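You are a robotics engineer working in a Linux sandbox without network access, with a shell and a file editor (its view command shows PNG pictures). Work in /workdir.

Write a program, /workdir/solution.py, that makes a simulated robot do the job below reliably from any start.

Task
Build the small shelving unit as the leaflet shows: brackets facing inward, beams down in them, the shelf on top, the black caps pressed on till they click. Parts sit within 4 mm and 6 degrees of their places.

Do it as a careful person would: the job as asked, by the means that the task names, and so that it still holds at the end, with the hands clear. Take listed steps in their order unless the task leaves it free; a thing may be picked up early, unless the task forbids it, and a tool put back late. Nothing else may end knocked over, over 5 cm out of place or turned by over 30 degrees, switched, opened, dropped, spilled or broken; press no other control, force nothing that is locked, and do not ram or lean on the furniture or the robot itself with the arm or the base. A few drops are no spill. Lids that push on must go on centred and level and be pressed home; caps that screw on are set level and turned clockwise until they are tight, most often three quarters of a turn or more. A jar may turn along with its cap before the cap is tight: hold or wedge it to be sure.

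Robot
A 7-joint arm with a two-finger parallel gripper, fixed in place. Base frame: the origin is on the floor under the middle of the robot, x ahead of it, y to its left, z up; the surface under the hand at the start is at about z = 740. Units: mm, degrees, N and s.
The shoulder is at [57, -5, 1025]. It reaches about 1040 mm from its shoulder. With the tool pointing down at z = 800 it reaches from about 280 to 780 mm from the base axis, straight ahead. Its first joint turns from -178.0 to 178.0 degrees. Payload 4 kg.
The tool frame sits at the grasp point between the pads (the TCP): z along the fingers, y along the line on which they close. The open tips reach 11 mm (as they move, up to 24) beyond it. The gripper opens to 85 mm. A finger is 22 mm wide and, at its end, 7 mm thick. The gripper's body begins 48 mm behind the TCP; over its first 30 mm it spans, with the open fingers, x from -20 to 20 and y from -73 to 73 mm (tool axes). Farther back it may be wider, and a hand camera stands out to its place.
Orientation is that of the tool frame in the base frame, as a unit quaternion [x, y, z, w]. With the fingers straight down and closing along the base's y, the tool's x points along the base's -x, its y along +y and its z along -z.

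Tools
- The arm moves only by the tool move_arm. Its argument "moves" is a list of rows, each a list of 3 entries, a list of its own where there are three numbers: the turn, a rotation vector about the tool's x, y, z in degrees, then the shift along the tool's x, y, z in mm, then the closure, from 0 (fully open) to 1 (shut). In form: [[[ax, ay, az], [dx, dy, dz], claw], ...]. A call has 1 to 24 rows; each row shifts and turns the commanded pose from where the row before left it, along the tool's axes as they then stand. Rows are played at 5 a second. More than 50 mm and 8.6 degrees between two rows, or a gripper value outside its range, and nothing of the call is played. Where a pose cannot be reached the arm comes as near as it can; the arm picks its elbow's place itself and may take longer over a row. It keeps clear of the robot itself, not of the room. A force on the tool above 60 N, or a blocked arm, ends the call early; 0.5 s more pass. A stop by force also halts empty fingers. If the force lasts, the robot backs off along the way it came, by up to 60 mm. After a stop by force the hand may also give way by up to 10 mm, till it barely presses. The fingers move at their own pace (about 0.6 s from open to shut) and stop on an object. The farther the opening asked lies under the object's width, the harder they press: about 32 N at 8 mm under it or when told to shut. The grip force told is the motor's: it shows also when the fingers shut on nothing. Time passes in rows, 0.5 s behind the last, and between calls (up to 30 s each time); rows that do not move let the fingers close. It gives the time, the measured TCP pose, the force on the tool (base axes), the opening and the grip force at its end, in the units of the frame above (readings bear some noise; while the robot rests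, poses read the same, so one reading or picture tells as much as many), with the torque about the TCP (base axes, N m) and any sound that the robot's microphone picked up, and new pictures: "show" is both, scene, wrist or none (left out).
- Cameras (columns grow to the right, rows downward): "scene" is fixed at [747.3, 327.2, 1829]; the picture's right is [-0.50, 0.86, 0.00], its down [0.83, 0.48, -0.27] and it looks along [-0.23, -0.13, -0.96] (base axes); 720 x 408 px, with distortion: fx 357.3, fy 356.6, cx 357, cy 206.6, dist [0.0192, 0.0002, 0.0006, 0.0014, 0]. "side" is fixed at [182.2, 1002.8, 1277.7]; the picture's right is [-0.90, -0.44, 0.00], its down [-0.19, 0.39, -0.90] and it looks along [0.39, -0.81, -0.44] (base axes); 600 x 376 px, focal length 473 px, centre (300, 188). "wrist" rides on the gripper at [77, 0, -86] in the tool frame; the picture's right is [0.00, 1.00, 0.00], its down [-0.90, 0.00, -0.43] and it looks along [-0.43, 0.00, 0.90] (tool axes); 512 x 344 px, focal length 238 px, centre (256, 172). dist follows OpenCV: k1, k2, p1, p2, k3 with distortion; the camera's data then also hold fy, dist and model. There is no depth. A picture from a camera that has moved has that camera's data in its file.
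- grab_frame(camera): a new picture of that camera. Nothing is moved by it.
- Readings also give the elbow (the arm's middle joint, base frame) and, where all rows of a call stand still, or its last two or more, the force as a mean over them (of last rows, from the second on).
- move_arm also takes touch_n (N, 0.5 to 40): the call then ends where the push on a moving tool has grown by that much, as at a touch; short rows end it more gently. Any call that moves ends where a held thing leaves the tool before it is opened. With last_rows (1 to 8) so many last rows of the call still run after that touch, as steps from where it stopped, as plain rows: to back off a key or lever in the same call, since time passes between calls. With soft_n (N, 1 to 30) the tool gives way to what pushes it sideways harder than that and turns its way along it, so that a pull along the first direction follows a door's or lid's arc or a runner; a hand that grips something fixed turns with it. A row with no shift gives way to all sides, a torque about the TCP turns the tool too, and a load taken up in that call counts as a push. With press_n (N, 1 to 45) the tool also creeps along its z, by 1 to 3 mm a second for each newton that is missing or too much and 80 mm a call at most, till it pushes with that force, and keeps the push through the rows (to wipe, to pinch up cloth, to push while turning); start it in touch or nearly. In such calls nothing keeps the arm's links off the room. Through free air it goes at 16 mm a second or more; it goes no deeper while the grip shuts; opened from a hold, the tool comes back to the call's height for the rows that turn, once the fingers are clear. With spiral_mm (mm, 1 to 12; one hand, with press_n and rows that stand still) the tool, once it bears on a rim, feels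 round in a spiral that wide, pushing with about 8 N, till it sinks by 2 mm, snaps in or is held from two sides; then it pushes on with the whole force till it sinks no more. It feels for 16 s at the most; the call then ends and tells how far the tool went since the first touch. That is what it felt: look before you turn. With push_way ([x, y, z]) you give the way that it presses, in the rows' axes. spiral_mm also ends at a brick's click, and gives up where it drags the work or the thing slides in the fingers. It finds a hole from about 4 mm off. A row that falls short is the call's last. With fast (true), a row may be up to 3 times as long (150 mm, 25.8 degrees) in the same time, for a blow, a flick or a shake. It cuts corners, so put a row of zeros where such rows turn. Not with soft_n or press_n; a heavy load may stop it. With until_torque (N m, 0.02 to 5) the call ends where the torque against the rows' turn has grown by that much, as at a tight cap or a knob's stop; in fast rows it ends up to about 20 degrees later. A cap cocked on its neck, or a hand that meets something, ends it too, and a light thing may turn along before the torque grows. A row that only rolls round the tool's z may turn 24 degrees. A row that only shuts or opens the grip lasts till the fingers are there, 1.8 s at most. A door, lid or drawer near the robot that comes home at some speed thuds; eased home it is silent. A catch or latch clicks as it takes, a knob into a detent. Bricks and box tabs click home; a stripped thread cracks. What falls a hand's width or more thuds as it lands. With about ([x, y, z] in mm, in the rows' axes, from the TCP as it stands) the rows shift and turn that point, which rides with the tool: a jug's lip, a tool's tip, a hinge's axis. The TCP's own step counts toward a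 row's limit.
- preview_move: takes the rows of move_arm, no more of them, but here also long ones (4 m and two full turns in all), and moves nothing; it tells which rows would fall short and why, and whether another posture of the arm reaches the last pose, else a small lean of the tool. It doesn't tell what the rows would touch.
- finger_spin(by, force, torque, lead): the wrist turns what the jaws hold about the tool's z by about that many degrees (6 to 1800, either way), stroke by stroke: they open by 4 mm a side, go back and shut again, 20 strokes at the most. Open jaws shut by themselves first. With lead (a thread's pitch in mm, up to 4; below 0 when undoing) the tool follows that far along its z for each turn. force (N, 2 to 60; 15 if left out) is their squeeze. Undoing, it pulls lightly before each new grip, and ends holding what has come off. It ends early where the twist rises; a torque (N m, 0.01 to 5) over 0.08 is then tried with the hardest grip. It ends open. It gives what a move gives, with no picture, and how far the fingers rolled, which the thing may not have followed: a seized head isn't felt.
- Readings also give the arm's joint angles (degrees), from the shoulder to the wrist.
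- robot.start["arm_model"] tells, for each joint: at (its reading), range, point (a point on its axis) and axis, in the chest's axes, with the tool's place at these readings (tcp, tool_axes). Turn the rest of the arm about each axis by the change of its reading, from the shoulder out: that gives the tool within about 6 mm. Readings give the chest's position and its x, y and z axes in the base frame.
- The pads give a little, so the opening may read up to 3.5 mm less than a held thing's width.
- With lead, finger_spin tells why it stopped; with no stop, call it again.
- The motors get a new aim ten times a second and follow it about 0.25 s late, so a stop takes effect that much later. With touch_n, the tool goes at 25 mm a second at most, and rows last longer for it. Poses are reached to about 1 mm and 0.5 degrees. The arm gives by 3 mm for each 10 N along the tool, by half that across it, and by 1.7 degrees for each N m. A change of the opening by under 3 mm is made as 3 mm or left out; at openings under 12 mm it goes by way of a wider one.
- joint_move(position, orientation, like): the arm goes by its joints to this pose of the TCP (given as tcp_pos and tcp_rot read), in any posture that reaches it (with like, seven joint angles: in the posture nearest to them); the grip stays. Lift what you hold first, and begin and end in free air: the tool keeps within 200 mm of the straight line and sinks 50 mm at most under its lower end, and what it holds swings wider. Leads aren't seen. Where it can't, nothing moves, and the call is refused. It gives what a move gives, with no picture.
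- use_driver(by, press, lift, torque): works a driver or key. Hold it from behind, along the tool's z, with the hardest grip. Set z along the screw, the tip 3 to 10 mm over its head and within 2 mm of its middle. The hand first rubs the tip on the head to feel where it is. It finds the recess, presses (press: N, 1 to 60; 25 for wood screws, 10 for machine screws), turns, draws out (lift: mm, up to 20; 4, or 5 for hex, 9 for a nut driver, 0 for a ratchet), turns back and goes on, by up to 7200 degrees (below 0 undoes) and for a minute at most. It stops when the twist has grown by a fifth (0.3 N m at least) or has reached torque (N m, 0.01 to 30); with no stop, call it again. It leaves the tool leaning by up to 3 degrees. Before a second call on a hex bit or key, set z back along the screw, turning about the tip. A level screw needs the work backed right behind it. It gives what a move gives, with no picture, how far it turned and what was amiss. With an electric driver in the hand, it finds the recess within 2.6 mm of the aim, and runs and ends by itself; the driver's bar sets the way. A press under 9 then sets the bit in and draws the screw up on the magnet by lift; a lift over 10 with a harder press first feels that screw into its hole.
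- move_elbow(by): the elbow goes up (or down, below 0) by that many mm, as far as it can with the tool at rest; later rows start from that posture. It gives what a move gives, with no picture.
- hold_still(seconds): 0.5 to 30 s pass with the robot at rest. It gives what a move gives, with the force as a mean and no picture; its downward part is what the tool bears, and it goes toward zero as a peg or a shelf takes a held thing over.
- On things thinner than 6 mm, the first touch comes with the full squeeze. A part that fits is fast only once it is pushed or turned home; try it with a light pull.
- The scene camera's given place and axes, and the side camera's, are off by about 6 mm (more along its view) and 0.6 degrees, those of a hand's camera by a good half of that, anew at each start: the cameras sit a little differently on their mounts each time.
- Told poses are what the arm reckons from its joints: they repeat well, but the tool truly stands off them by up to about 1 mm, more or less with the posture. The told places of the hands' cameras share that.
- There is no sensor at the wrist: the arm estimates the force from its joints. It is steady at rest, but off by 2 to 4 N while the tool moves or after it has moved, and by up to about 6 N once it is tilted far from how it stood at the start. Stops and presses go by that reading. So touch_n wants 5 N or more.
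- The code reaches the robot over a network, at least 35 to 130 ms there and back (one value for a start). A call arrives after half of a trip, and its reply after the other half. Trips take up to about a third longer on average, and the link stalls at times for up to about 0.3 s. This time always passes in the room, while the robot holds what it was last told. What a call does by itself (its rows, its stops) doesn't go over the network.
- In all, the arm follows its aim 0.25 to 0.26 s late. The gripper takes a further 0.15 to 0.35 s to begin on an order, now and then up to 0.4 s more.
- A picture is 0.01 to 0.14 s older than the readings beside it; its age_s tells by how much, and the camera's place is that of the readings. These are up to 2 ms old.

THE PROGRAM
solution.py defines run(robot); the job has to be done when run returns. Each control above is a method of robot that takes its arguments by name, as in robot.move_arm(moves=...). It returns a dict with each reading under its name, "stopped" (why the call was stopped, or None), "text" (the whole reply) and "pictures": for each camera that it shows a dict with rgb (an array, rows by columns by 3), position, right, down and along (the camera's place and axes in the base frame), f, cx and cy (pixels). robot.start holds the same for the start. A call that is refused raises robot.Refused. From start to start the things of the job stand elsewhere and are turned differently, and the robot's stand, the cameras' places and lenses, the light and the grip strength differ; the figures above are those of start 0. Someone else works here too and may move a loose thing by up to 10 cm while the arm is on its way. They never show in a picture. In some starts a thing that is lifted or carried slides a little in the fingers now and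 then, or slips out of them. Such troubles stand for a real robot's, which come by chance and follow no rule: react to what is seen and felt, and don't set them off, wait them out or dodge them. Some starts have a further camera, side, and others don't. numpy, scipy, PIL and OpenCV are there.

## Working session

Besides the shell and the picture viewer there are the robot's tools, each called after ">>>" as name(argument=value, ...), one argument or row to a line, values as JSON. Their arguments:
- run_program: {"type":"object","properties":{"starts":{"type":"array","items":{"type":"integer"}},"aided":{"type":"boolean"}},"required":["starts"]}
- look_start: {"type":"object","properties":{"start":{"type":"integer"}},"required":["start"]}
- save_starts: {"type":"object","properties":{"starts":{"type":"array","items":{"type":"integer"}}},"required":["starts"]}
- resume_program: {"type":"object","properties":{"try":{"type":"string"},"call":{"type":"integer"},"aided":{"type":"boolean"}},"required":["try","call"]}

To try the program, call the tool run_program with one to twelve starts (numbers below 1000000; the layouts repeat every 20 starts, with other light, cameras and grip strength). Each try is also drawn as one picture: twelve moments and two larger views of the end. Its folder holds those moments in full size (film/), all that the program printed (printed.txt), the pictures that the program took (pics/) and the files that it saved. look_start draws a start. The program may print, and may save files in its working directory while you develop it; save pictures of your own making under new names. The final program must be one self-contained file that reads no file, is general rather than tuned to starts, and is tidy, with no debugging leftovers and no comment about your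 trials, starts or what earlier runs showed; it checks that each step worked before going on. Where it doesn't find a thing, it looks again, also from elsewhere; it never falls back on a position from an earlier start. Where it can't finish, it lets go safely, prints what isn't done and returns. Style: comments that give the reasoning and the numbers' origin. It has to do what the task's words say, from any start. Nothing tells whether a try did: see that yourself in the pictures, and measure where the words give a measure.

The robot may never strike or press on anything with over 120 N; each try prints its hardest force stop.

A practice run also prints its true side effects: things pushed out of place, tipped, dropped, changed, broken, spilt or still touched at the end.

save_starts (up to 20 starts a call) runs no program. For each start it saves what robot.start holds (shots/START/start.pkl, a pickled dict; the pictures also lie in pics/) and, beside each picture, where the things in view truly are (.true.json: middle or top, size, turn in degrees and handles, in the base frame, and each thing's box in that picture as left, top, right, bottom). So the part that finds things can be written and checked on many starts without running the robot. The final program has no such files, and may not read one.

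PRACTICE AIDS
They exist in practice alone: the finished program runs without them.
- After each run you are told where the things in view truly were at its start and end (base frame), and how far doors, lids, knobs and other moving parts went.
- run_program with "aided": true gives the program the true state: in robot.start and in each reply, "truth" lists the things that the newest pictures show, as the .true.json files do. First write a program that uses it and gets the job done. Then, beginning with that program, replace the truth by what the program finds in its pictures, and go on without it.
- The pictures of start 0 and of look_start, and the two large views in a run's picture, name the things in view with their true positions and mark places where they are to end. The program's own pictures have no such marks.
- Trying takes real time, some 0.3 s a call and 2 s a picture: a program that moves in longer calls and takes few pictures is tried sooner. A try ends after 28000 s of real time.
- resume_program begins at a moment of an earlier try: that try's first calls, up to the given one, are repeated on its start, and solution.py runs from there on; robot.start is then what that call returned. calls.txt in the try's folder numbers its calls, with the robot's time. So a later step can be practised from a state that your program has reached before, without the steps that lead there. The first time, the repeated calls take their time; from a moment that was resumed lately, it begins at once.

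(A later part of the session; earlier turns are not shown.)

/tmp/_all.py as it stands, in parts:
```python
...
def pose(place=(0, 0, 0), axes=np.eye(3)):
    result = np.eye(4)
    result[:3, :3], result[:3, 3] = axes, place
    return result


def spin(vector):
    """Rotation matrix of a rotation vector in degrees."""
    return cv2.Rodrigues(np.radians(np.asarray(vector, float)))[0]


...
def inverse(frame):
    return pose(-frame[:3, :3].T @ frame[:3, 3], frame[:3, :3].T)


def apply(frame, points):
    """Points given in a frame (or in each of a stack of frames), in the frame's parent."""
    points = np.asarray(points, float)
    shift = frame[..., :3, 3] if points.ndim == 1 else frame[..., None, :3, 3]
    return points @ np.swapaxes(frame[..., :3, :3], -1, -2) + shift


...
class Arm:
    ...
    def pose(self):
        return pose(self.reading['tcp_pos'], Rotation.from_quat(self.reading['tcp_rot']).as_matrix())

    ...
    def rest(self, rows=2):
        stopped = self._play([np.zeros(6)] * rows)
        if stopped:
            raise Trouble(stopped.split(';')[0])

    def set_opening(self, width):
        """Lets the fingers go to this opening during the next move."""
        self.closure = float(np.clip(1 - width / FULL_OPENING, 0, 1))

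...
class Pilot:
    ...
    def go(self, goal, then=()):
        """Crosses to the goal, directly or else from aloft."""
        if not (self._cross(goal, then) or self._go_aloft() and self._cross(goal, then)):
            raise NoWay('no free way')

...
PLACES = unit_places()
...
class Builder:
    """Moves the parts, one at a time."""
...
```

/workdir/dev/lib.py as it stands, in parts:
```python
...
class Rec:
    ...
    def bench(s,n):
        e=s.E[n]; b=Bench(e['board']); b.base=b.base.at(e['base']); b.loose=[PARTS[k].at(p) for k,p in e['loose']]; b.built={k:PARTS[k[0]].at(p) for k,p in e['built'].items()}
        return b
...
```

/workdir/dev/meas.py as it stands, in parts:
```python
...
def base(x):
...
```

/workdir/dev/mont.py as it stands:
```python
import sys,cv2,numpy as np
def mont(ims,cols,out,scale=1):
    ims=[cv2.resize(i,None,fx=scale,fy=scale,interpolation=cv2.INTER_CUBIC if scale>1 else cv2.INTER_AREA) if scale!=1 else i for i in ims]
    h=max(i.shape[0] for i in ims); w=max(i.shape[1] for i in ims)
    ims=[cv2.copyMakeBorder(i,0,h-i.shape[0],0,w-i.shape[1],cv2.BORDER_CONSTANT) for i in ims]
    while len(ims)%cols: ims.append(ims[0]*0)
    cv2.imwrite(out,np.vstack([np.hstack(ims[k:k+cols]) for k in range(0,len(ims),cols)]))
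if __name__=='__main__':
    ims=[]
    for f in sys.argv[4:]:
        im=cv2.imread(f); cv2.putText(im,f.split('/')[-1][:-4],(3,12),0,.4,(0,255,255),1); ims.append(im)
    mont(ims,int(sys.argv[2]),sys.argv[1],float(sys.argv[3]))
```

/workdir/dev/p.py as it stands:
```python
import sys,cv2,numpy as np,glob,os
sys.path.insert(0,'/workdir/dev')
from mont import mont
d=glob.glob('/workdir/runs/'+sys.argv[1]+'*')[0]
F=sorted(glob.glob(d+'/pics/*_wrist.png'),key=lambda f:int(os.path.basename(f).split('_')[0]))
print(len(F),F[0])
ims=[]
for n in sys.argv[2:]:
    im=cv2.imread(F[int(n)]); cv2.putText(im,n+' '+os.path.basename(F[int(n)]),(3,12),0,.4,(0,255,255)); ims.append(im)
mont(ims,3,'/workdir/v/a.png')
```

```bash
cd /workdir; cat src/60_plan.py; cat dev/build.py
```

```text
# ---------------------------------------------------------------- planning how to hold a part

def unit_places():
    """Where the parts belong, in the base's frame and in the leaflet's order: {(kind, number): pose}."""
    post_top = PLATE_THICKNESS + POST_LENGTH
    beam_floor = PLATE_THICKNESS + BRACKET_FLOOR
    places = {}
    for n, (x, y) in enumerate(CORNERS):  # the brackets' bisector, 45 degrees in a post's frame, points inward
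        middle = x * SOCKET_X, y * SOCKET_Y, post_top - POST_LENGTH / 2
        places['post', n] = turned((heading([-x, -y]) - 45) * Z, middle)
    for n, side in enumerate((1, -1)):
        places['long beam', n] = turned(90 * Z, (side * SOCKET_X, 0, beam_floor + BEAM_HEIGHT / 2))
    for n, side in enumerate((1, -1)):
        places['short beam', n] = pose((0, side * SOCKET_Y, beam_floor + BEAM_HEIGHT / 2))
    places['shelf', 0] = pose((0, 0, beam_floor + BEAM_HEIGHT))
    for n, (x, y) in enumerate(CORNERS):  # a cap is half as deep as it is high
        places['cap', n] = pose((x * SOCKET_X, y * SOCKET_Y, post_top))
    return places


PLACES = unit_places()
_HALF_TURNS = [turned(180 * axis) for axis in (0 * X, X, Y, Z)]
# The turns that leave a part as it was.
SYMMETRIES = {'post': [np.eye(4)], 'long beam': _HALF_TURNS, 'short beam': _HALF_TURNS, 'shelf': _HALF_TURNS[::3],
              'cap': [turned(yaw * Z) for yaw in range(0, 360, 90)]}
# The sides that a part can be set down with on top, by how many quarter turns it then still needs.
# A flat beam goes by way of standing on end, since fingers cannot get under it to roll it.
_BEAM_SIDES = [[Z, -Z], [X, -X], [Y, -Y]]
SIDES_UP = {'post': [[Z], [X, -X, Y, -Y]], 'long beam': _BEAM_SIDES, 'short beam': _BEAM_SIDES, 'shelf': [[Z]],
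            'cap': [[Z], [X, -X, Y, -Y], [-Z]]}
# How far over its place a part first meets the unit: the socket's rim, or the posts' tops.
_OVER_BRACKET = POST_LENGTH - BRACKET_FLOOR
ENTRIES = {'post': SOCKET_TOP - PLATE_THICKNESS, 'long beam': _OVER_BRACKET, 'short beam': _OVER_BRACKET,
           'shelf': _OVER_BRACKET - BEAM_HEIGHT + 5, 'cap': CAP_HEIGHT / 2}
HOVER = 20.  # over the entry or the ground, for the last look
APPROACH = 55.  # along the fingers, before a grip and after letting go
LIFT = 40.
ELBOW_ROOM = Shape([block(0, 0, 105, 153, 0, 180)], 200)  # the finished unit, and 30 mm more for the hand


class Grips:
    """Ways to hold a part across one axis of one of its boxes: tool poses in the part's frame, and their costs.
    The fingertips reach `depths` past an anchor, from all round in steps of 15 degrees."""

    def __init__(self, name, axis, anchors, depths, sideways=(0,), box=0):
        part = PARTS[name]
        low, high = part.shape.boxes[box]
        self.width = (high - low) @ axis
        tip = tip_reach(self.width)
        across = np.c_[np.cross(axis, np.roll(axis, 1)), axis, np.roll(axis, 1)]
        poses = np.array([pose(anchor, across @ spin(angle * Y) @ spin(flip * Z)) @ pose((side, 0, depth - tip))
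                          for anchor, depth, side, angle, flip
                          in itertools.product(anchors, depths, sideways, range(0, 360, 15), (0, 180))])
        pad = apply(poses, [(x, 0, tip - back) for x in range(-10, 11, 2) for back in np.arange(.5, 37)])
        touching = ((pad > low) & (pad < high)).all(2)
        areas = 2. * touching.sum(1)
        centres, radii = hand_balls(self.width + 7)
        clear = np.min([Solids([part]).clearance(apply(poses @ pose(-back * Z), centres), radii)
                        for back in (0, 15, 30)], axis=0)
        keep = (areas > 100) & (clear > 3)
        self.poses = poses[keep]
        self.middles = (pad * touching[..., None]).sum(1)[keep] / touching.sum(1)[keep, None]
        # The end of a part that reaches over 80 mm toward the camera is out of the picture; one near it fills it.
        overhang = ((part.shape.corners - self.poses[:, None, :3, 3]) * self.poses[:, None, :3, 0]).sum(2).max(1)
        crowding = 70 - Solids([part]).clearance(apply(self.poses, CAMERA_PLACE[None]), 0., 70.)
        self.costs = 400 / np.minimum(areas[keep], 400) + np.clip(overhang - 80, 0, 30) / 8 + crowding / 20

    def levers(self, axes):
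        """The level distance from the grip to the part's middle, for the part (or a stack) turned so."""
        return np.linalg.norm((self.middles @ np.swapaxes(axes, -1, -2))[..., :2], axis=-1)


@functools.cache
def grips_of(name):
    """The sets of grips for a kind of part: posts over and under their brackets, the shelf by its fin."""
    if name == 'post':
        return [Grips(name, axis, [z * Z for z in (70, 62, 54, 0, -15, -35)], (10, 5, 0)) for axis in (X, Y)]
    if name == 'shelf':
        return [Grips(name, Y, [(x, 0, 17) for x in (-15, 0, 15)], (9, 5), box=1)]
    if name == 'cap':
        return [Grips(name, axis, [0 * X], (10, 8, 5.5, 3, 0, -3), (-5, 0, 5)) for axis in (X, Y)]
    anchors = [x * X for x in ((0, -21, 21, -42, 42, -65, 65) if name == 'long beam' else (0, -14, 14, -32, 32))]
    # On a flat beam the fingertips' lower corner comes to 4.8 mm under its middle, at each of the first few leans.
    depths = [(4.8 - 11 * math.sin(angle)) / math.cos(angle) for angle in np.radians(range(0, 61, 15))]
    return [Grips(name, Y, anchors, (8, 4, 0, -4)), Grips(name, Z, anchors, depths)]


# The ends of the shut fingers, and their attitudes for a push along x: upright, or leaning to any side.
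FINGERTIPS = Shape([block(0, 0, 11, 7, tip_reach(0) - 36, tip_reach(0))], 4)
PUSH_AXES = np.array([spin(side * Z) @ spin(tilt * Y) @ tool_axes(roll - side) for tilt in (0, 20, 40, 60, 72)
                      for side in range(0, 360 if tilt else 1, 30) for roll in range(0, 360, 90)])
RUN_UP = 7.  # the fingers come down that far behind a part that they are to push

# A move takes a part to its target, which is in the unit if there is a place; without a release, it only pushes.
Move = collections.namedtuple('Move', 'cost grip width opening release target place')


def distinct(moves):
    """The first of the moves to each target."""
    firsts = {}
    for move in moves:
        firsts.setdefault(tuple(move.target.round(2).flat), move)
    return list(firsts.values())


class Planner:
    """Finds the next move for a part: to a place in the unit, or else to a spot from which that is easier."""

    # (how much wider than the part the fingers open, room beside them, cost)
    OPENINGS = ((22, 4, 0), (14, 3, .4), (8, 1.5, 1.5))

    def __init__(self, bench, kinematics):
        self.bench, self.kinematics = bench, kinematics
        self.tried = []  # the tool's poses in earlier moves; if one of these is wanted again, it has failed before

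    def _reach_cost(self, tools, lift):
        """Leaning is the worse the more; so is coming close to a joint's limit at or over these poses."""
        stops = tools, tools @ pose(-APPROACH * Z), shifted(tools, lift * Z)
        ease = np.min([self.kinematics.ease(stop) for stop in stops], axis=0)
        repeats = sum((abs(tools - tool) < [.3, .3, .3, 6]).all((1, 2)) for tool in self.tried)
        costs = (lean(-tools[:, :3, 2]) / 35) ** 2 + np.maximum(16 - ease, 0) / 6 + 2 * repeats
        return np.where(ease > 5, costs, np.inf)

    def _room(self, tools, width, lift, obstacles):
        """The opening with which the fingers can come and go at each pose, and its cost."""
        def free(ways, opening, margin):
            # Raising the hand by the margin asks for that much room beside the fingers, and none under them.
            centres, radii = hand_balls(opening)
            return obstacles.clearance(apply(shifted(np.array(ways), margin * Z), centres), radii, 5.).min(0) >= margin

        openings, costs = np.zeros(len(tools)), np.full(len(tools), np.inf)
        left = np.flatnonzero(free([shifted(tools, height * Z) for height in np.linspace(0, lift, 4)], width, 1.5))
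        for extra, margin, cost in self.OPENINGS:
            if len(left):
                ways_in = [tools[left] @ pose(-back * Z) for back in np.linspace(0, APPROACH, 4)]
                fits = free(ways_in, width + extra, margin)
                openings[left[fits]], costs[left[fits]] = width + extra, cost
                left = left[~fits]
        return openings, costs + .8 * ~free([shifted(tools, -2 * Z)], width, .01)

    def _picks(self, part, grips, obstacles):
        """The grips that can be had where the part lies: (their numbers, openings, costs)."""
        tools = part.pose @ grips.poses
        numbers = np.flatnonzero(lean(-tools[:, :3, 2]) < 63)
        if not len(numbers):
            return numbers, np.zeros(0), np.zeros(0)
        tools = tools[numbers]
        openings, costs = self._room(tools, grips.width, LIFT, obstacles)
        costs += self._reach_cost(tools, LIFT) / 2 + (grips.costs + grips.levers(part.pose[:3, :3]) / 30)[numbers]
        best = np.argsort(costs)[:min(np.isfinite(costs).sum(), 120)]
        return numbers[best], openings[best], costs[best]

    def moves(self, part, targets, lift, steepest, obstacles):
        """Moves of a part to targets, given as (pose, cost, place or None); the cheapest come first."""
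        moves = []
        poses, target_costs = np.array([target[0] for target in targets]), np.array([target[1] for target in targets])
        for grips in grips_of(part.name) if targets else ():
            numbers, openings, costs = self._picks(part, grips, obstacles)
            tools = poses[:, None] @ grips.poses[numbers]
            t, g = np.nonzero(lean(-tools[..., :3, 2]) < steepest)
            if not len(t):
                continue
            totals = costs[g] + target_costs[t] + grips.levers(poses[:, :3, :3])[t, numbers[g]] / 30 \
                + self._reach_cost(tools[t, g], lift)
            order = np.argsort(totals)[:np.isfinite(totals).sum()]
            found = len(moves)
            for first in range(0, min(len(order), 1200), 100):
                batch = order[first:first + 100]
                releases, extras = self._room(tools[t[batch], g[batch]], grips.width, lift, obstacles)
                moves += [Move(totals[n] + extra, grips.poses[numbers[g[n]]], grips.width, openings[g[n]], release,
                               poses[t[n]], targets[t[n]][2])
                          for n, release, extra in zip(batch, releases, extras) if np.isfinite(extra)]
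                if len(moves) > found + 20:
                    break
        return sorted(moves, key=lambda move: move.cost)

    def spots(self, part, sides_up):
        """Targets for setting a part down, flat on the board or the table, with room around and well within reach."""
        bench = self.bench
        things = Solids(bench.things(part)[2:] + bench.keep_out + [Thing('unit', ELBOW_ROOM, bench.base.pose)])
        grid = np.array([(x, y, 0) for x in range(-115, 270, 23) for y in range(-480, 481, 30)], float)
        places = apply(bench.board.pose, grid)
        room = things.clearance(places[:, None] + 15 * Z, 0., 110.)
        costs = (110 - room) / 40 + (abs(np.linalg.norm(places[:, :2], axis=1) - 540) / 130) ** 2 \
            + np.linalg.norm(places - part.pose[:3, 3], axis=1) / 500
        turns = [spin(yaw * Z) @ frame_along(up)[:, [1, 2, 0]].T for up in sides_up for yaw in range(0, 360, 30)]
        outlines = np.array([np.r_[part.shape.corners, part.shape.skin[::7]] @ turn.T for turn in turns])
        targets, taken = [], []
        for n in np.argsort(costs):
            if len(taken) == 8:
                break
            if room[n] < 28 or any(np.linalg.norm(grid[n] - other) < 60 for other in taken):
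                continue
            beyond = (abs(outlines[..., :2] + grid[n, :2]) - BOARD.boxes[0, 1, :2]).max(2)
            on_board = beyond.max(1) < -6
            on_table = beyond.min(1) > 28
            middles = grid[n] + np.outer(np.where(on_board, 0, -BOARD_THICKNESS) - outlines[..., 2].min(1), Z)
            clear = things.clearance(apply(bench.board.pose, outlines + middles[:, None]), 0.) > 14
            usable = np.flatnonzero((on_board | on_table) & clear)
            targets += [(bench.board.pose @ pose(middles[k], turns[k]), costs[n], None) for k in usable]
            taken += [grid[n]] * (len(usable) > 0)
        return targets

    def _to_unit(self, part, steepest, obstacles):
        """Moves to the open places of the part's kind, with the hand leaning by less than `steepest` there."""
        targets = [(self.bench.base.pose @ at @ symmetry, .3 * place[1], place) for place, at in PLACES.items()
                   if place[0] == part.name and place not in self.bench.built for symmetry in SYMMETRIES[part.name]]
        return self.moves(part, targets, ENTRIES[part.name] + HOVER, steepest, obstacles)

    def _carry(self, part, spots, obstacles):
        """The best move to one of the spots, given level by level, from which the part gets a level further."""
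        for level, targets in enumerate(spots):
            for move in distinct(self.moves(part, targets, HOVER, 78, obstacles))[:8]:
                resting = part.at(move.target)
                if self.moves(resting, spots[level - 1], HOVER, 78, obstacles) if level \
                        else self._to_unit(resting, 33, obstacles):
                    return move
        return None

    def _strokes(self, part, way, obstacles):
        """The poses in which the shut fingers can meet a part to push it that way, and their costs."""
        body, solid = apply(part.pose, part.shape.corners), Solids([part])
        axes = spin(heading(way) * Z) @ PUSH_AXES
        tips = FINGERTIPS.points @ np.swapaxes(axes, 1, 2)
        lowest = np.array([tip[tip[:, 2] < tip[:, 2].min() + 1].mean(0) for tip in tips])
        lowest[:, 2] = tips[..., 2].min(1)
        behind = np.r_[part.pose[:2, 3], body[:, 2].min()] - 200 * way
        side = np.cross(Z, way) * np.ptp(body @ np.cross(Z, way))
        # A low push at the middle moves a part best.  9.5 mm just clears the board, for a part that lies beside it.
        options = list(itertools.product((0, -.3, .3), (3, 9.5, 17)))
        places = np.array([behind + lane * side + level * Z - lowest for lane, level in options]).reshape(-1, 3)
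        costs = np.repeat([5 * abs(lane) + level / 12 for lane, level in options], len(axes))
        tools = np.array([pose(place, turn) for place, turn in zip(places, itertools.cycle(axes))])
        runs = solid.travel(apply(tools, FINGERTIPS.points), way)
        tools[:, :3, 3] += np.minimum(runs, 400)[:, None] * way
        bites = solid.travel(apply(shifted(tools, 2 * Z - 6 * way), FINGERTIPS.points), way) < 14
        centres, radii = hand_balls(0)
        backs = np.array([[pose(-back * Z)] for back in np.linspace(0, APPROACH, 4)])
        ways_in = shifted(tools, 2 * Z - RUN_UP * way) @ backs
        free = Solids(obstacles.things + [part]).clearance(apply(ways_in, centres), radii, 5.).min(0) > 2
        costs += self._reach_cost(tools, LIFT) / 2
        usable = bites & free & np.isfinite(costs)
        return tools[usable], costs[usable]

    def _pushes(self, part, obstacles):
        """Moves that push a part along or across itself, one for each target; the cheapest come first."""
        sizes = np.diff(part.shape.boxes[0], axis=0)[0]
        along = heading(part.pose[:3, np.argmax(sizes * np.linalg.norm(part.pose[:2, :3], axis=0))])
        core = apply(part.pose, part.shape.skin + part.shape.inward)  # what merely grazes the part does not stop it
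        moves, (centres, radii) = [], hand_balls(0)
        for way in (spin((along + turn) * Z)[:, 0] for turn in range(0, 360, 90)):
            tools, costs = self._strokes(part, way, obstacles)
            for distance in range(10, int(min(obstacles.travel(core, way), 110)) + 1, 10) if len(tools) else ():
                ends = shifted(tools, distance * way + 2 * Z)  # that much higher, the ground is no obstacle
                costs = np.where(obstacles.clearance(apply(ends, centres), radii, 5.) > 2, costs, np.inf)
                totals = costs + self._reach_cost(ends, LIFT) / 2 + distance / 50
                target, best = shifted(part.pose, distance * way), np.argmin(totals)
                on_table = abs(apply(inverse(self.bench.table.pose), target[:3, 3]) - TABLE.boxes[0].mean(0))[:2] \
                    < np.diff(TABLE.boxes[0], axis=0)[0, :2] / 2 - 40
                if distance % 30 == 20 and np.isfinite(totals[best]) and on_table.all():
                    moves.append(Move(totals[best], inverse(part.pose) @ tools[best], 0, 0, None,
                                      landed(part, target, obstacles), None))
        return sorted(moves, key=lambda move: move.cost)

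    def _next(self, part, afresh, obstacles):
        """In order of liking: straight in, to a better spot, in with the hand leaning far, or a push."""
        direct = [] if afresh else self._to_unit(part, 33, obstacles)
        # The tilt of a tipped cap is seen to some 5 degrees only, and it shifts as the fingers close.
        if direct and not (part.name == 'cap' and lean(part.pose[:3, 2]) > 5):
            return direct[0]
        spots = [self.spots(part, sides) for sides in SIDES_UP[part.name]]
        move = self._carry(part, spots, obstacles)
        if not (move or afresh):
            move = next(iter(direct or self._to_unit(part, 63, obstacles)), None)
        if move:
            return move
        pushes = self._pushes(part, obstacles)
        for move in pushes:
            if self._carry(part.at(move.target), spots, obstacles):
                return move
        # Where no one push will do, the part is at least brought more into the open.
        column = np.outer((20, 70, 120), Z)
        return min(pushes, default=None,
                   key=lambda move: move.cost - obstacles.clearance(move.target[:3, 3] + column, 0., 100.) / 8)

    def plan(self, part, afresh=False):
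        """The next move, or None if there is none.  With `afresh` it does not go into the unit."""
        move = self._next(part, afresh, self.bench.obstacles(part))
        if move:
            self.tried += [part.pose @ move.grip, move.target @ move.grip]
        return move

    def shut_in(self, part):
        """Whether the steps before a part's own would make it much harder to take from where it lies."""
        def cheapest(obstacles):
            return min(self._picks(part, grips, obstacles)[2].min(initial=99) for grips in grips_of(part.name))

        earlier = list(itertools.takewhile(lambda name: name != part.name, PARTS))
        things = [thing for thing in self.bench.things(part) if thing.name not in earlier] + self.bench.keep_out
        unit_then = [PARTS[name].at(self.bench.base.pose @ at) for (name, _), at in PLACES.items() if name in earlier]
        return cheapest(Solids(things + unit_then)) > cheapest(Solids(things)) + 1.5

    def still_free(self, target, held, width):
        """Whether the closed fingers have room when the part is brought to its target as it is now held."""
        centres, radii = hand_balls(width)
        return self.bench.obstacles().clearance(apply(target @ inverse(held.pose), centres), radii) > -1

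    def parkings(self, held, width, origin):
        """Moves that set down the part as it is held, best first: on a free spot, or else where it came from."""
        targets = [target for sides in SIDES_UP[held.name] for target in self.spots(held.at(origin), sides)]
        poses = np.array([origin] + [target[0] for target in targets])
        tools = poses @ inverse(held.pose)
        releases, costs = self._room(tools, width, HOVER, self.bench.obstacles())
        costs += self._reach_cost(tools, HOVER) + ([10] + [target[1] for target in targets])
        return [Move(costs[n], inverse(held.pose), width, width, max(releases[n], width + 8), poses[n], None)
                for n in np.argsort(costs, kind='stable')[:10]]


#!/usr/bin/env python3
"""build.py [extra dev files...] -> /workdir/solution.py"""
import sys,glob
text=''.join(open(f).read() for f in sorted(glob.glob('/workdir/src/*.py')))
for f in sys.argv[1:]: text+='\n'+open(f).read()
open('/workdir/solution.py','w').write(text.rstrip('\n')+'\n')
compile(text,'solution.py','exec')
print(len(text.split('\n')),'lines')
```

```bash
cd /workdir; python3 dev/build.py; grep -n "truth\|pickle\|open(\|_dev_\|start [0-9]" solution.py; awk 'length>120' solution.py | wc -l; cp solution.py final_v1.py; md5sum solution.py
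```

```text
2082 lines
0
8c71885b4a1285b8ab8f72bb8ba6ee7b  solution.py
```

>>> run_program(
  starts=[1004,1105,1209,1312,1417,1520],
)

```text
start 1004: the program ran to its end; ended at 1339 s after 740 calls; force stops 0; side effects: none; picture: runs/031_start1004/film.png
truly, at the start (base frame, mm): shelving post middle [664.0, -85.0, 829.0], turned -90.0 degrees; shelving post middle [664.0, -141.0, 829.0], turned -90.0 degrees; shelving post middle [664.0, -197.0, 829.0], turned -90.0 degrees; shelving post middle [664.0, -253.0, 829.0], turned -90.0 degrees; long beam middle [588.0, -165.0, 760.0], turned -90.0 degrees; long beam middle [477.0, -231.0, 760.0], turned -152.0 degrees; short beam middle [481.0, -76.0, 760.0], turned 70.0 degrees; short beam middle [405.0, -29.0, 746.0], turned -89.0 degrees; steel shelf middle [613.0, 380.0, 776.0], turned -90.0 degrees; post cap middle [447.0, 523.0, 753.0], turned -169.0 degrees; post cap middle [444.0, 402.0, 757.0], turned -22.0 degrees; post cap middle [478.0, 354.0, 757.0], turned -98.0 degrees; post cap middle [699.0, 149.0, 757.0], turned -95.0 degrees; shelving base middle [563.0, 110.0, 766.0], turned -90.0 degrees; shelving kit board middle [563.0, 110.0, 751.0], turned -90.0 degrees
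truly, at the end (base frame, mm): shelving post middle [620.0, 214.0, 837.0], turned -180.0 degrees; shelving post middle [506.0, 215.0, 837.0], turned -90.0 degrees; shelving post middle [620.0, 6.0, 837.0], turned 90.0 degrees; shelving post middle [507.0, 6.0, 837.0], turned 0.0 degrees; long beam middle [625.0, 110.0, 872.0], turned 90.0 degrees; long beam middle [501.0, 110.0, 872.0], turned -90.0 degrees; short beam middle [563.0, 220.0, 872.0], turned 0.0 degrees; short beam middle [563.0, 1.0, 872.0], turned 180.0 degrees; steel shelf middle [563.0, 111.0, 896.0], turned 90.0 degrees; post cap middle [625.0, 0.0, 917.0], turned -90.0 degrees; post cap middle [501.0, 220.0, 917.0], turned 90.0 degrees; post cap middle [625.0, 220.0, 917.0], turned 0.0 degrees; post cap middle [502.0, 1.0, 917.0], turned 180.0 degrees; shelving base middle [563.0, 110.0, 766.0], turned -90.0 degrees; shelving kit board middle [563.0, 110.0, 751.0], turned -90.0 degrees
The unit is built.

start 1105: the program ran to its end; ended at 1134 s after 647 calls; force stops 0; side effects: none; picture: runs/031_start1105/film.png
truly, at the start (base frame, mm): shelving post middle [664.0, -186.0, 829.0], turned -90.0 degrees; shelving post middle [664.0, -242.0, 829.0], turned -90.0 degrees; shelving post middle [664.0, -298.0, 829.0], turned -90.0 degrees; shelving post middle [664.0, -354.0, 829.0], turned -90.0 degrees; long beam middle [588.0, -265.0, 760.0], turned -90.0 degrees; long beam middle [541.0, -265.0, 760.0], turned -90.0 degrees; short beam middle [495.0, -265.0, 760.0], turned -90.0 degrees; short beam middle [687.0, -138.0, 760.0], turned 178.0 degrees; steel shelf middle [613.0, 280.0, 776.0], turned -90.0 degrees; post cap middle [448.0, 396.0, 757.0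], turned 42.0 degrees; post cap middle [545.0, 422.0, 753.0], turned 124.0 degrees; post cap middle [467.0, 190.0, 757.0], turned 0.0 degrees; post cap middle [682.0, -17.0, 757.0], turned 16.0 degrees; shelving base middle [563.0, 10.0, 766.0], turned -90.0 degrees; shelving kit board middle [563.0, 10.0, 751.0], turned -90.0 degrees
truly, at the end (base frame, mm): shelving post middle [620.0, 114.0, 837.0], turned 180.0 degrees; shelving post middle [507.0, 114.0, 837.0], turned -90.0 degrees; shelving post middle [619.0, -94.0, 837.0], turned 90.0 degrees; shelving post middle [507.0, -94.0, 837.0], turned 0.0 degrees; long beam middle [501.0, 10.0, 872.0], turned -90.0 degrees; long beam middle [625.0, 10.0, 872.0], turned -90.0 degrees; short beam middle [563.0, -100.0, 872.0], turned 0.0 degrees; short beam middle [563.0, 120.0, 872.0], turned 0.0 degrees; steel shelf middle [564.0, 10.0, 896.0], turned 90.0 degrees; post cap middle [501.0, 120.0, 917.0], turned 180.0 degrees; post cap middle [625.0, -100.0, 917.0], turned 180.0 degrees; post cap middle [625.0, 120.0, 917.0], turned 180.0 degrees; post cap middle [502.0, -100.0, 917.0], turned -180.0 degrees; shelving base middle [563.0, 10.0, 766.0], turned -90.0 degrees; shelving kit board middle [563.0, 10.0, 751.0], turned -90.0 degrees
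The unit is built.

start 1209: the program ran to its end; ended at 1138 s after 638 calls; force stops 0; side effects: none; picture: runs/031_start1209/film.png
truly, at the start (base frame, mm): shelving post middle [564.0, -85.0, 829.0], turned -90.0 degrees; shelving post middle [564.0, -141.0, 829.0], turned -90.0 degrees; shelving post middle [564.0, -197.0, 829.0], turned -90.0 degrees; shelving post middle [564.0, -253.0, 829.0], turned -90.0 degrees; long beam middle [488.0, -165.0, 760.0], turned -90.0 degrees; long beam middle [309.0, -85.0, 746.0], turned 91.0 degrees; short beam middle [588.0, 3.0, 760.0], turned -105.0 degrees; short beam middle [326.0, -252.0, 760.0], turned 127.0 degrees; steel shelf middle [513.0, 380.0, 776.0], turned -90.0 degrees; post cap middle [476.0, 545.0, 748.0], turned 4.0 degrees; post cap middle [346.0, 356.0, 757.0], turned 135.0 degrees; post cap middle [387.0, 300.0, 757.0], turned 13.0 degrees; post cap middle [578.0, 239.0, 757.0], turned -96.0 degrees; shelving base middle [463.0, 110.0, 766.0], turned -90.0 degrees; shelving kit board middle [463.0, 110.0, 751.0], turned -90.0 degrees
truly, at the end (base frame, mm): shelving post middle [519.0, 215.0, 837.0], turned -180.0 degrees; shelving post middle [407.0, 215.0, 837.0], turned -90.0 degrees; shelving post middle [520.0, 6.0, 837.0], turned 90.0 degrees; shelving post middle [407.0, 6.0, 837.0], turned 0.0 degrees; long beam middle [401.0, 110.0, 872.0], turned -90.0 degrees; long beam middle [525.0, 110.0, 872.0], turned 90.0 degrees; short beam middle [463.0, 220.0, 872.0], turned 0.0 degrees; short beam middle [463.0, 0.0, 872.0], turned 0.0 degrees; steel shelf middle [463.0, 111.0, 896.0], turned 90.0 degrees; post cap middle [401.0, 0.0, 917.0], turned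 0.0 degrees; post cap middle [525.0, 0.0, 917.0], turned 90.0 degrees; post cap middle [401.0, 220.0, 917.0], turned 90.0 degrees; post cap middle [525.0, 220.0, 917.0], turned -90.0 degrees; shelving base middle [463.0, 110.0, 766.0], turned -90.0 degrees; shelving kit board middle [463.0, 110.0, 751.0], turned -90.0 degrees
The unit is built.

start 1312: the program ran to its end; ended at 1115 s after 652 calls; force stops 0; side effects: none; picture: runs/031_start1312/film.png
truly, at the start (base frame, mm): shelving post middle [714.0, -135.0, 829.0], turned -90.0 degrees; shelving post middle [714.0, -191.0, 829.0], turned -90.0 degrees; shelving post middle [714.0, -247.0, 829.0], turned -90.0 degrees; shelving post middle [714.0, -303.0, 829.0], turned -90.0 degrees; long beam middle [638.0, -215.0, 760.0], turned -90.0 degrees; long beam middle [591.0, -215.0, 760.0], turned -90.0 degrees; short beam middle [545.0, -215.0, 760.0], turned -90.0 degrees; short beam middle [461.0, -240.0, 758.0], turned -122.0 degrees; steel shelf middle [591.0, 314.0, 773.0], turned 0.0 degrees; post cap middle [606.0, 475.0, 753.0], turned 64.0 degrees; post cap middle [508.0, 419.0, 757.0], turned -49.0 degrees; post cap middle [491.0, 43.0, 757.0], turned -113.0 degrees; post cap middle [500.0, 159.0, 757.0], turned 124.0 degrees
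truly, at the end (base frame, mm): shelving post middle [669.0, 165.0, 837.0], turned -180.0 degrees; shelving post middle [557.0, 164.0, 837.0], turned -90.0 degrees; shelving post middle [669.0, -44.0, 837.0], turned 91.0 degrees; shelving post middle [557.0, -44.0, 837.0], turned 0.0 degrees; long beam middle [551.0, 60.0, 872.0], turned -90.0 degrees; long beam middle [675.0, 60.0, 872.0], turned -90.0 degrees; short beam middle [613.0, 170.0, 872.0], turned -180.0 degrees; short beam middle [613.0, -49.0, 872.0], turned 180.0 degrees; steel shelf middle [613.0, 60.0, 896.0], turned 90.0 degrees; post cap middle [551.0, -49.0, 917.0], turned 0.0 degrees; post cap middle [675.0, -50.0, 917.0], turned 91.0 degrees; post cap middle [675.0, 170.0, 917.0], turned 1.0 degrees; post cap middle [551.0, 170.0, 917.0], turned -90.0 degrees; shelving base middle [613.0, 60.0, 766.0], turned -90.0 degrees; shelving kit board middle [613.0, 60.0, 751.0], turned -90.0 degrees
The unit is built.

start 1417: the program ran to its end; ended at 1093 s after 609 calls; force stops 0; side effects: none; picture: runs/031_start1417/film.png
truly, at the start (base frame, mm): shelving post middle [664.0, -135.0, 829.0], turned -90.0 degrees; shelving post middle [664.0, -191.0, 829.0], turned -90.0 degrees; shelving post middle [664.0, -247.0, 829.0], turned -90.0 degrees; shelving post middle [664.0, -303.0, 829.0], turned -90.0 degrees; long beam middle [588.0, -215.0, 760.0], turned -90.0 degrees; long beam middle [541.0, -215.0, 760.0], turned -90.0 degrees; short beam middle [495.0, -215.0, 760.0], turned -90.0 degrees; short beam middle [470.0, -327.0, 760.0], turned -1.0 degrees; steel shelf middle [613.0, 330.0, 776.0], turned -90.0 degrees; post cap middle [513.0, 439.0,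 757.0], turned 28.0 degrees; post cap middle [448.0, 421.0, 757.0], turned 65.0 degrees; post cap middle [437.0, 314.0, 757.0], turned 39.0 degrees; post cap middle [692.0, 81.0, 757.0], turned -12.0 degrees; shelving base middle [563.0, 60.0, 766.0], turned -90.0 degrees; shelving kit board middle [563.0, 60.0, 751.0], turned -90.0 degrees
truly, at the end (base frame, mm): shelving post middle [619.0, 165.0, 837.0], turned 180.0 degrees; shelving post middle [507.0, 165.0, 837.0], turned -90.0 degrees; shelving post middle [620.0, -44.0, 837.0], turned 90.0 degrees; shelving post middle [506.0, -44.0, 837.0], turned 0.0 degrees; long beam middle [501.0, 60.0, 872.0], turned -90.0 degrees; long beam middle [625.0, 60.0, 872.0], turned -90.0 degrees; short beam middle [563.0, 170.0, 872.0], turned 0.0 degrees; short beam middle [563.0, -50.0, 872.0], turned 0.0 degrees; steel shelf middle [563.0, 60.0, 896.0], turned 90.0 degrees; post cap middle [625.0, -50.0, 917.0], turned -90.0 degrees; post cap middle [501.0, 170.0, 917.0], turned 1.0 degrees; post cap middle [625.0, 170.0, 917.0], turned 90.0 degrees; post cap middle [501.0, -50.0, 917.0], turned -90.0 degrees; shelving base middle [563.0, 60.0, 766.0], turned -90.0 degrees; shelving kit board middle [563.0, 60.0, 751.0], turned -90.0 degrees
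The unit is built.

start 1520: the program ran to its end; ended at 1687 s after 969 calls; force stops 0; side effects: none; picture: runs/031_start1520/film.png
truly, at the start (base frame, mm): shelving post middle [614.0, -85.0, 829.0], turned -90.0 degrees; shelving post middle [614.0, -141.0, 829.0], turned -90.0 degrees; shelving post middle [614.0, -197.0, 829.0], turned -90.0 degrees; shelving post middle [614.0, -253.0, 829.0], turned -90.0 degrees; long beam middle [676.0, 18.0, 746.0], turned -91.0 degrees; long beam middle [491.0, -165.0, 760.0], turned -90.0 degrees; short beam middle [445.0, -165.0, 760.0], turned -90.0 degrees; short beam middle [399.0, -165.0, 760.0], turned -90.0 degrees; steel shelf middle [563.0, 380.0, 776.0], turned -90.0 degrees; post cap middle [548.0, 544.0, 748.0], turned -152.0 degrees; post cap middle [449.0, 397.0, 757.0], turned 165.0 degrees; post cap middle [363.0, 93.0, 753.0], turned -97.0 degrees; post cap middle [391.0, 363.0, 757.0], turned 32.0 degrees; shelving base middle [513.0, 110.0, 766.0], turned -90.0 degrees; shelving kit board middle [513.0, 110.0, 751.0], turned -90.0 degrees
truly, at the end (base frame, mm): shelving post middle [570.0, 215.0, 837.0], turned -180.0 degrees; shelving post middle [457.0, 215.0, 837.0], turned -90.0 degrees; shelving post middle [569.0, 6.0, 837.0], turned 90.0 degrees; shelving post middle [456.0, 6.0, 837.0], turned 0.0 degrees; long beam middle [575.0, 111.0, 872.0], turned 90.0 degrees; long beam middle [451.0, 110.0, 872.0], turned -90.0 degrees; short beam middle [513.0, 0.0, 872.0], turned 180.0 degrees; short beam middle [513.0, 220.0, 872.0], turned 0.0 degrees; steel shelf middle [513.0, 111.0, 896.0], turned -90.0 degrees; post cap middle [451.0, 1.0, 917.0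], turned 0.0 degrees; post cap middle [575.0, 1.0, 917.0], turned 0.0 degrees; post cap middle [575.0, 220.0, 917.0], turned 90.0 degrees; post cap middle [451.0, 220.0, 917.0], turned 0.0 degrees; shelving base middle [513.0, 110.0, 766.0], turned -90.0 degrees; shelving kit board middle [513.0, 110.0, 751.0], turned -90.0 degrees
Trying anew: stopped in row 5: the held thing left the tool.
Trying anew: stopped in row 4: the held thing left the tool.
Trying anew: stopped in row 5: the held thing left the tool.
Trying anew: the short beam is not where it was.
The unit is built.
```

View /workdir/runs/031_start1520/film.png

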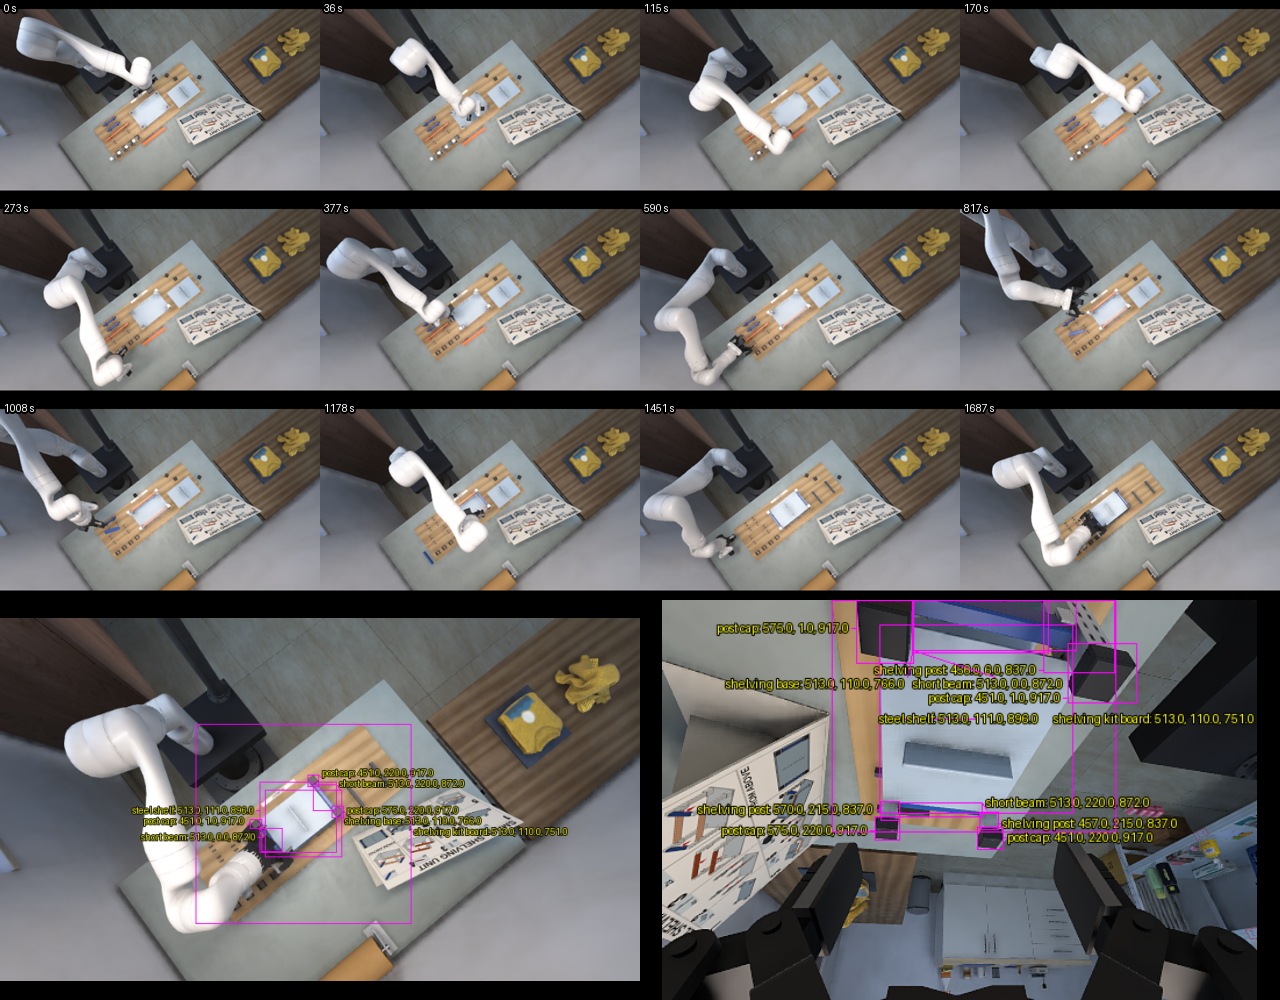

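```bash
cd /workdir; ls runs/031_start1520; tail -5 runs/031_start1520/calls.txt | cut -c1-250; for d in runs/031_*; do echo $d $(grep -ci "snap" $d/calls.txt) $(grep -ci "thud" $d/calls.txt); done
```

```text
calls.txt
film
film.png
pics
printed.txt
solution.py
965 1681.8 s move_arm
966 1681.9 s grab_frame
967 1686.3 s move_arm
968 1687.3 s move_arm
969 1687.3 s grab_frame
runs/031_start1004 0 0
runs/031_start1105 0 0
runs/031_start1209 0 0
runs/031_start1312 0 0
runs/031_start1417 0 0
runs/031_start1520 0 0
```

```bash
cd /workdir; cat dev/t_drop.py; cat dev/mk_resume.py; grep -n -A14 "== shelf" runs/030_start538/log.txt | cut -c1-200 | head -30
```

```text
DROPS=[('cap',(-82,20,30),10),('cap',(10,133,30),0)]
_fi=Builder.fit_in
def fi(s,move):
    if DROPS and DROPS[0][0]==s.pilot.held.name:
        # practice: set the cap down a little way out, then shove it up against the unit with the hand leaning
        _,at,yaw=DROPS.pop(0); B=s.bench.base.pose; at=np.array(at,float); out=unit(at*[abs(at[0])>50,abs(at[1])>100,0])
        h=s.pilot.held; best=None
        for roll in range(0,360,90):
            T=B@turned((yaw+roll)*Z,np.r_[at[:2]+out[:2]*70,8]); tool=T@inverse(h.pose)
            c=s.pilot.clearance(shifted(tool,25*Z),s.bench.obstacles(),40)+min(s.pilot.kinematics.ease(tool[None])[0],15)
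            if best is None or c>best[0]: best=c,T
        s.set_down(Move(0,inverse(h.pose),25,47,47,best[1],None)); s.pilot.rise(HIGH)
        part=s.bench.loose[-1]; views=s.lookout.inspect(part); obs=s.bench.obstacles(part)
        way=-B[:3,:3]@out; tools,costs=s.planner._strokes(part,way,obs); cen,rad=hand_balls(0)
        for dist in (62,58,54,50,45,40):
            ends=shifted(tools,dist*way+2*Z); ok=(obs.clearance(apply(ends,cen),rad,5.)>2)&np.isfinite(s.planner._reach_cost(ends,LIFT))
            if ok.any(): break
        k=np.argmin(np.where(ok,costs,np.inf)); print('practice push',dist,lean(-tools[k][:3,2]))
        s.push(part,Move(0,inverse(part.pose)@tools[k],0,0,None,shifted(part.pose,dist*way),None),views)
        raise Trouble('practice')
    _fi(s,move)
Builder.fit_in=fi
_ph=Builder._press_home; SKIP=[1]
def ph(s,c,m):
    if m==26 and SKIP: SKIP.pop(); return
    _ph(s,c,m)
Builder._press_home=ph
# mk_resume.py RUN viewindex  -> dev/t_state.py : Builder starts in the state of that view
from lib import *
import re
run,n=sys.argv[1],int(sys.argv[2]); R=Rec(run); v=R.E[n]
cam=re.search(r'cam \[(.*)\]',open(R.dir+'/log.txt').read()).group(1).split()
L=lambda T: np.round(np.array(T,float),5).tolist()
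st=dict(cam=[float(x) for x in cam],wood=L(R.cam.wood),gains=L(R.cam.gains),board=L(v['board']),held=v['held'] and (v['held'][0],L(v['held'][1])),loose=[(a,L(b)) for a,b in v['loose']],built={k:L(T) for k,T in v['built'].items()},model=R.start['arm_model'],chest=R.start['chest position'])
open('/workdir/dev/t_state.py','w').write('ST=%r\n'%st+'''
def _restore(b,robot):
    r=robot.move_arm(moves=[[[0,0,0],[0,0,0],1. if ST['held'] else 0.]]*2,show='wrist') if not hasattr(robot,'__getattr__') or True else 0
    class R:
        start=dict(r,arm_model=ST['model'],**{'chest position':ST['chest']})
        def __getattr__(s,n): return getattr(robot,n)
    rb=R(); b.bench=Bench(np.array(ST['board'])); b.pilot=Pilot(rb,b.bench); b.arm=b.pilot.arm
    b.lookout=Lookout(rb,b.pilot); b.planner=Planner(b.bench,b.pilot.kinematics); b.setbacks=collections.Counter(); b.origin=None
    c=b.pilot.camera; c.error=twist(np.array(ST['cam'])); c.wood,c.gains=np.float32(ST['wood']),np.float32(ST['gains'])
    b.bench.loose=[PARTS[a].at(np.array(T)) for a,T in ST['loose']]
    b.bench.built={k:PARTS[k[0]].at(np.array(T)) for k,T in ST['built'].items()}
    if ST['held']: b.pilot.held=PARTS[ST['held'][0]].at(np.array(ST['held'][1])); b.pilot.grasp=b.pilot.held.pose; b.arm.closure=1.
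Builder.__init__=_restore
Lookout.get_bearings=lambda s:None
''')
117: 652.1 #365 v92 == shelf 
118- 661.2 #371 v94   inspect shelf 0.84 [ 50.6 269.7  14. ] x[-1.  0. -0.] z[-0. -0.  1.] | err [ 0.9 -1.5  0.5] tilt 0 yaw -90.0
119- 661.2 #371 v94   plan ('shelf', 0) lean 15>14 c1.4 open+22/22 grip [ 4.9  0.  35.3] 
120- 666.6 #374 v95   confirm [-0. -0. -0. -0. -0. -0.] last view [152. 169.] | err [ 1.  -1.5  0.5] tilt 0 yaw -90.0
121- 672.5 #379 v96   held 0.96 moved [-0.6 -0.5 -0.4 -0.  -0.1 -0. ] w 6.0 F [-0.8  0.6 -0.1] | err [ 1.3 -1.1  0.7] tilt 0 yaw -90.0
122- 675.9 #382 v97   held 0.93 moved [-0.  -0.2 -0.  -0.1 -0.  -0. ] w 6.0 F [ 0.9 -0.1 -3.2] | err [ 1.1 -1.1  0.5] tilt 0 yaw -90.0
123- 680.3 #385 v98   held 0.92 moved [-0.1  0.1 -0.   0.1 -0.   0. ] w 6.0 F [ 0.5  0.1 -3.7] | err [ 0.3 -0.7  0.7] tilt 0 yaw -90.0
124- 680.3 #385 v98   seat [0.46 0.06 0.   0.  ] [0.2 0.1 0.  0. ] part [ 0.8 -0.7 59.2]
125- 685.9 #387 v98     robot: stopped in row 15: the force on the tool changed by as much as was ask None F [-1.1, -0.5, -1.9] w 6.0
126- 690.6 #389 v99   held 0.91 moved [-0.1  0.1 -0.  -0.  -0.1  0. ] w 6.0 F [-0.9 -0.3 -2.1] | err [ 0.6 -1.4  0.7] tilt 0 yaw -90.0
127- 690.6 #389 v99   let go
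128- 695.4 #394 v100   check ('shelf', 0) [0.91] | err [-0.6 -1.1  0.5] tilt 0 yaw -90.0
129- 695.4 #394 v100 free hand
130- 696.5 #395 v100 audit
131- 723.1 #410 v104   check ('shelf', 0) [0.83] | err [-0.6 -1.1  0.5] tilt 0 yaw -90.0
```

```bash
cd /workdir/dev; python3 mk_resume.py 030_start538 97; cat > t_shelf.py <<'E'
DROP=(30,160,0)
_b=Builder.build
def _build(s):
    B=s.bench.base.pose; h=s.pilot.held; now=s.arm.aim@h.pose
    T=pose(apply(B,[DROP[0],DROP[1],193]),spin(DROP[2]*Z)@now[:3,:3])
    s.pilot.go(T@inverse(h.pose)); s.arm.set_opening(20)
    try: s.arm.rest(4)
    except Trouble: pass
    s.pilot.held=None
    s.open_places=lambda:[p for p in PLACES if p not in s.bench.built and p[0]!='cap']
    _b(s)
Builder.build=_build
PATIENCE=3
E
cd ..; python3 dev/build.py dev/t_state.py dev/t_shelf.py dev/rec.py
```

```text
2216 lines
```

>>> resume_program(
  try="030_start538",
  call=382,
  aided=true,
)

```text
start 538: the program ran to its end; ended at 1515 s after 382 calls; force stops 0; side effects: none; picture: runs/032_start538/film.png
truly, at the start (base frame, mm): shelving post middle [714.0, -86.0, 829.0], turned -90.0 degrees; shelving post middle [714.0, -142.0, 829.0], turned -90.0 degrees; shelving post middle [714.0, -198.0, 829.0], turned -90.0 degrees; shelving post middle [714.0, -254.0, 829.0], turned -90.0 degrees; long beam middle [638.0, -165.0, 760.0], turned -90.0 degrees; long beam middle [591.0, -165.0, 760.0], turned -90.0 degrees; short beam middle [512.0, -260.0, 760.0], turned 141.0 degrees; short beam middle [464.0, 45.0, 759.0], turned 28.0 degrees; steel shelf middle [663.0, 380.0, 776.0], turned -90.0 degrees; post cap middle [588.0, 544.0, 748.0], turned -114.0 degrees; post cap middle [509.0, 538.0, 748.0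], turned -10.0 degrees; post cap middle [545.0, 348.0, 757.0], turned 92.0 degrees; post cap middle [462.0, 361.0, 753.0], turned -88.0 degrees; shelving base middle [613.0, 110.0, 766.0], turned -90.0 degrees; shelving kit board middle [613.0, 110.0, 751.0], turned -90.0 degrees
truly, at the end (base frame, mm): shelving post middle [669.0, 213.0, 837.0], turned 180.0 degrees; shelving post middle [556.0, 214.0, 837.0], turned -90.0 degrees; shelving post middle [669.0, 4.0, 837.0], turned 90.0 degrees; shelving post middle [557.0, 5.0, 837.0], turned 0.0 degrees; long beam middle [675.0, 108.0, 872.0], turned -90.0 degrees; long beam middle [551.0, 110.0, 872.0], turned -90.0 degrees; short beam middle [613.0, -1.0, 872.0], turned 179.0 degrees; short beam middle [613.0, 218.0, 872.0], turned -2.0 degrees; steel shelf middle [656.0, 268.0, 848.0], turned -86.0 degrees; post cap middle [588.0, 544.0, 748.0], turned -114.0 degrees; post cap middle [509.0, 538.0, 748.0], turned -10.0 degrees; post cap middle [545.0, 348.0, 757.0], turned 92.0 degrees; post cap middle [462.0, 361.0, 753.0], turned -88.0 degrees
A short beam is not in its place.
Trying anew: no short beam was found.
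Trying anew: no short beam was found.
Trying anew: no short beam was found.
Not done: 1 x short beam, 1 x shelf
```

```bash
cd /workdir; cut -c1-220 runs/032_start538/log.txt | head -24; python3 dev/p.py 032_start538 0 1 2 3 6 8 2>&1 | tail -3
```

```text
 681.3 #3 v0 base [613.2 108.8 749.5] -0.04 cam [ 0.87  2.33 -5.59  0.12  0.11  0.12]
 681.3 #3 v0 free hand
 682.1 #4 v0 audit
 708.2 #19 v4   check ('long beam', 0) [0.67] | err [0.1 0.6 0.5] tilt 0 yaw -90.0
 708.2 #19 v4   check ('long beam', 1) [0.67] | err [ 0.6 -1.3  0.5] tilt 0 yaw -90.0
 714.0 #25 v6   ! inspect the short beam is not where it was
 714.0 #25 v6   ! step CHECK ('short beam', 0) [0.01 0.2  0.17 0.  ] False
 714.0 #25 v6   check ('short beam', 1) [0.69] | err [ 0.2 -0.6  0.5] tilt 1 yaw 179.0
 771.2 #54 v15 survey [('cap', -151, 251, 4), ('cap', -68, 238, 8), ('cap', -25, 434, -1), ('cap', -104, 427, -1)] missing {'short beam': 1, 'shelf': 1}
 944.3 #133 v39 survey [('cap', -151, 251, 4), ('cap', -68, 238, 8), ('cap', -25, 434, -1), ('cap', -104, 427, -1)] missing {'short beam': 1, 'shelf': 1}
 944.3 #133 v39   ! step no short beam was found
 944.3 #133 v39 free hand
 944.3 #133 v39 audit
 991.2 #149 v43   check ('long beam', 0) [0.66] | err [0.1 0.6 0.5] tilt 0 yaw -90.0
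 991.2 #149 v43   check ('long beam', 1) [0.67] | err [ 0.6 -1.3  0.5] tilt 0 yaw -90.0
 991.2 #149 v43   check ('short beam', 1) [0.7] | err [ 0.2 -0.6  0.5] tilt 1 yaw 179.0
1043.3 #177 v52 survey [('cap', -151, 251, 4), ('cap', -68, 238, 8), ('cap', -25, 434, -1), ('cap', -104, 427, -1)] missing {'short beam': 1, 'shelf': 1}
1237.0 #258 v76 survey [('cap', -151, 251, 4), ('cap', -68, 238, 8), ('cap', -25, 434, -1), ('cap', -104, 427, -1)] missing {'short beam': 1, 'shelf': 1}
1237.0 #258 v76   ! step no short beam was found
1237.0 #258 v76 free hand
1237.0 #258 v76 audit
1287.1 #274 v80   check ('long beam', 0) [0.71] | err [0.1 0.6 0.5] tilt 0 yaw -90.0
1287.1 #274 v80   check ('long beam', 1) [0.67] | err [ 0.6 -1.3  0.5] tilt 0 yaw -90.0
1287.1 #274 v80   check ('short beam', 1) [0.7] | err [ 0.2 -0.6  0.5] tilt 1 yaw 179.0
115 /workdir/runs/032_start538/pics/426_wrist.png
```

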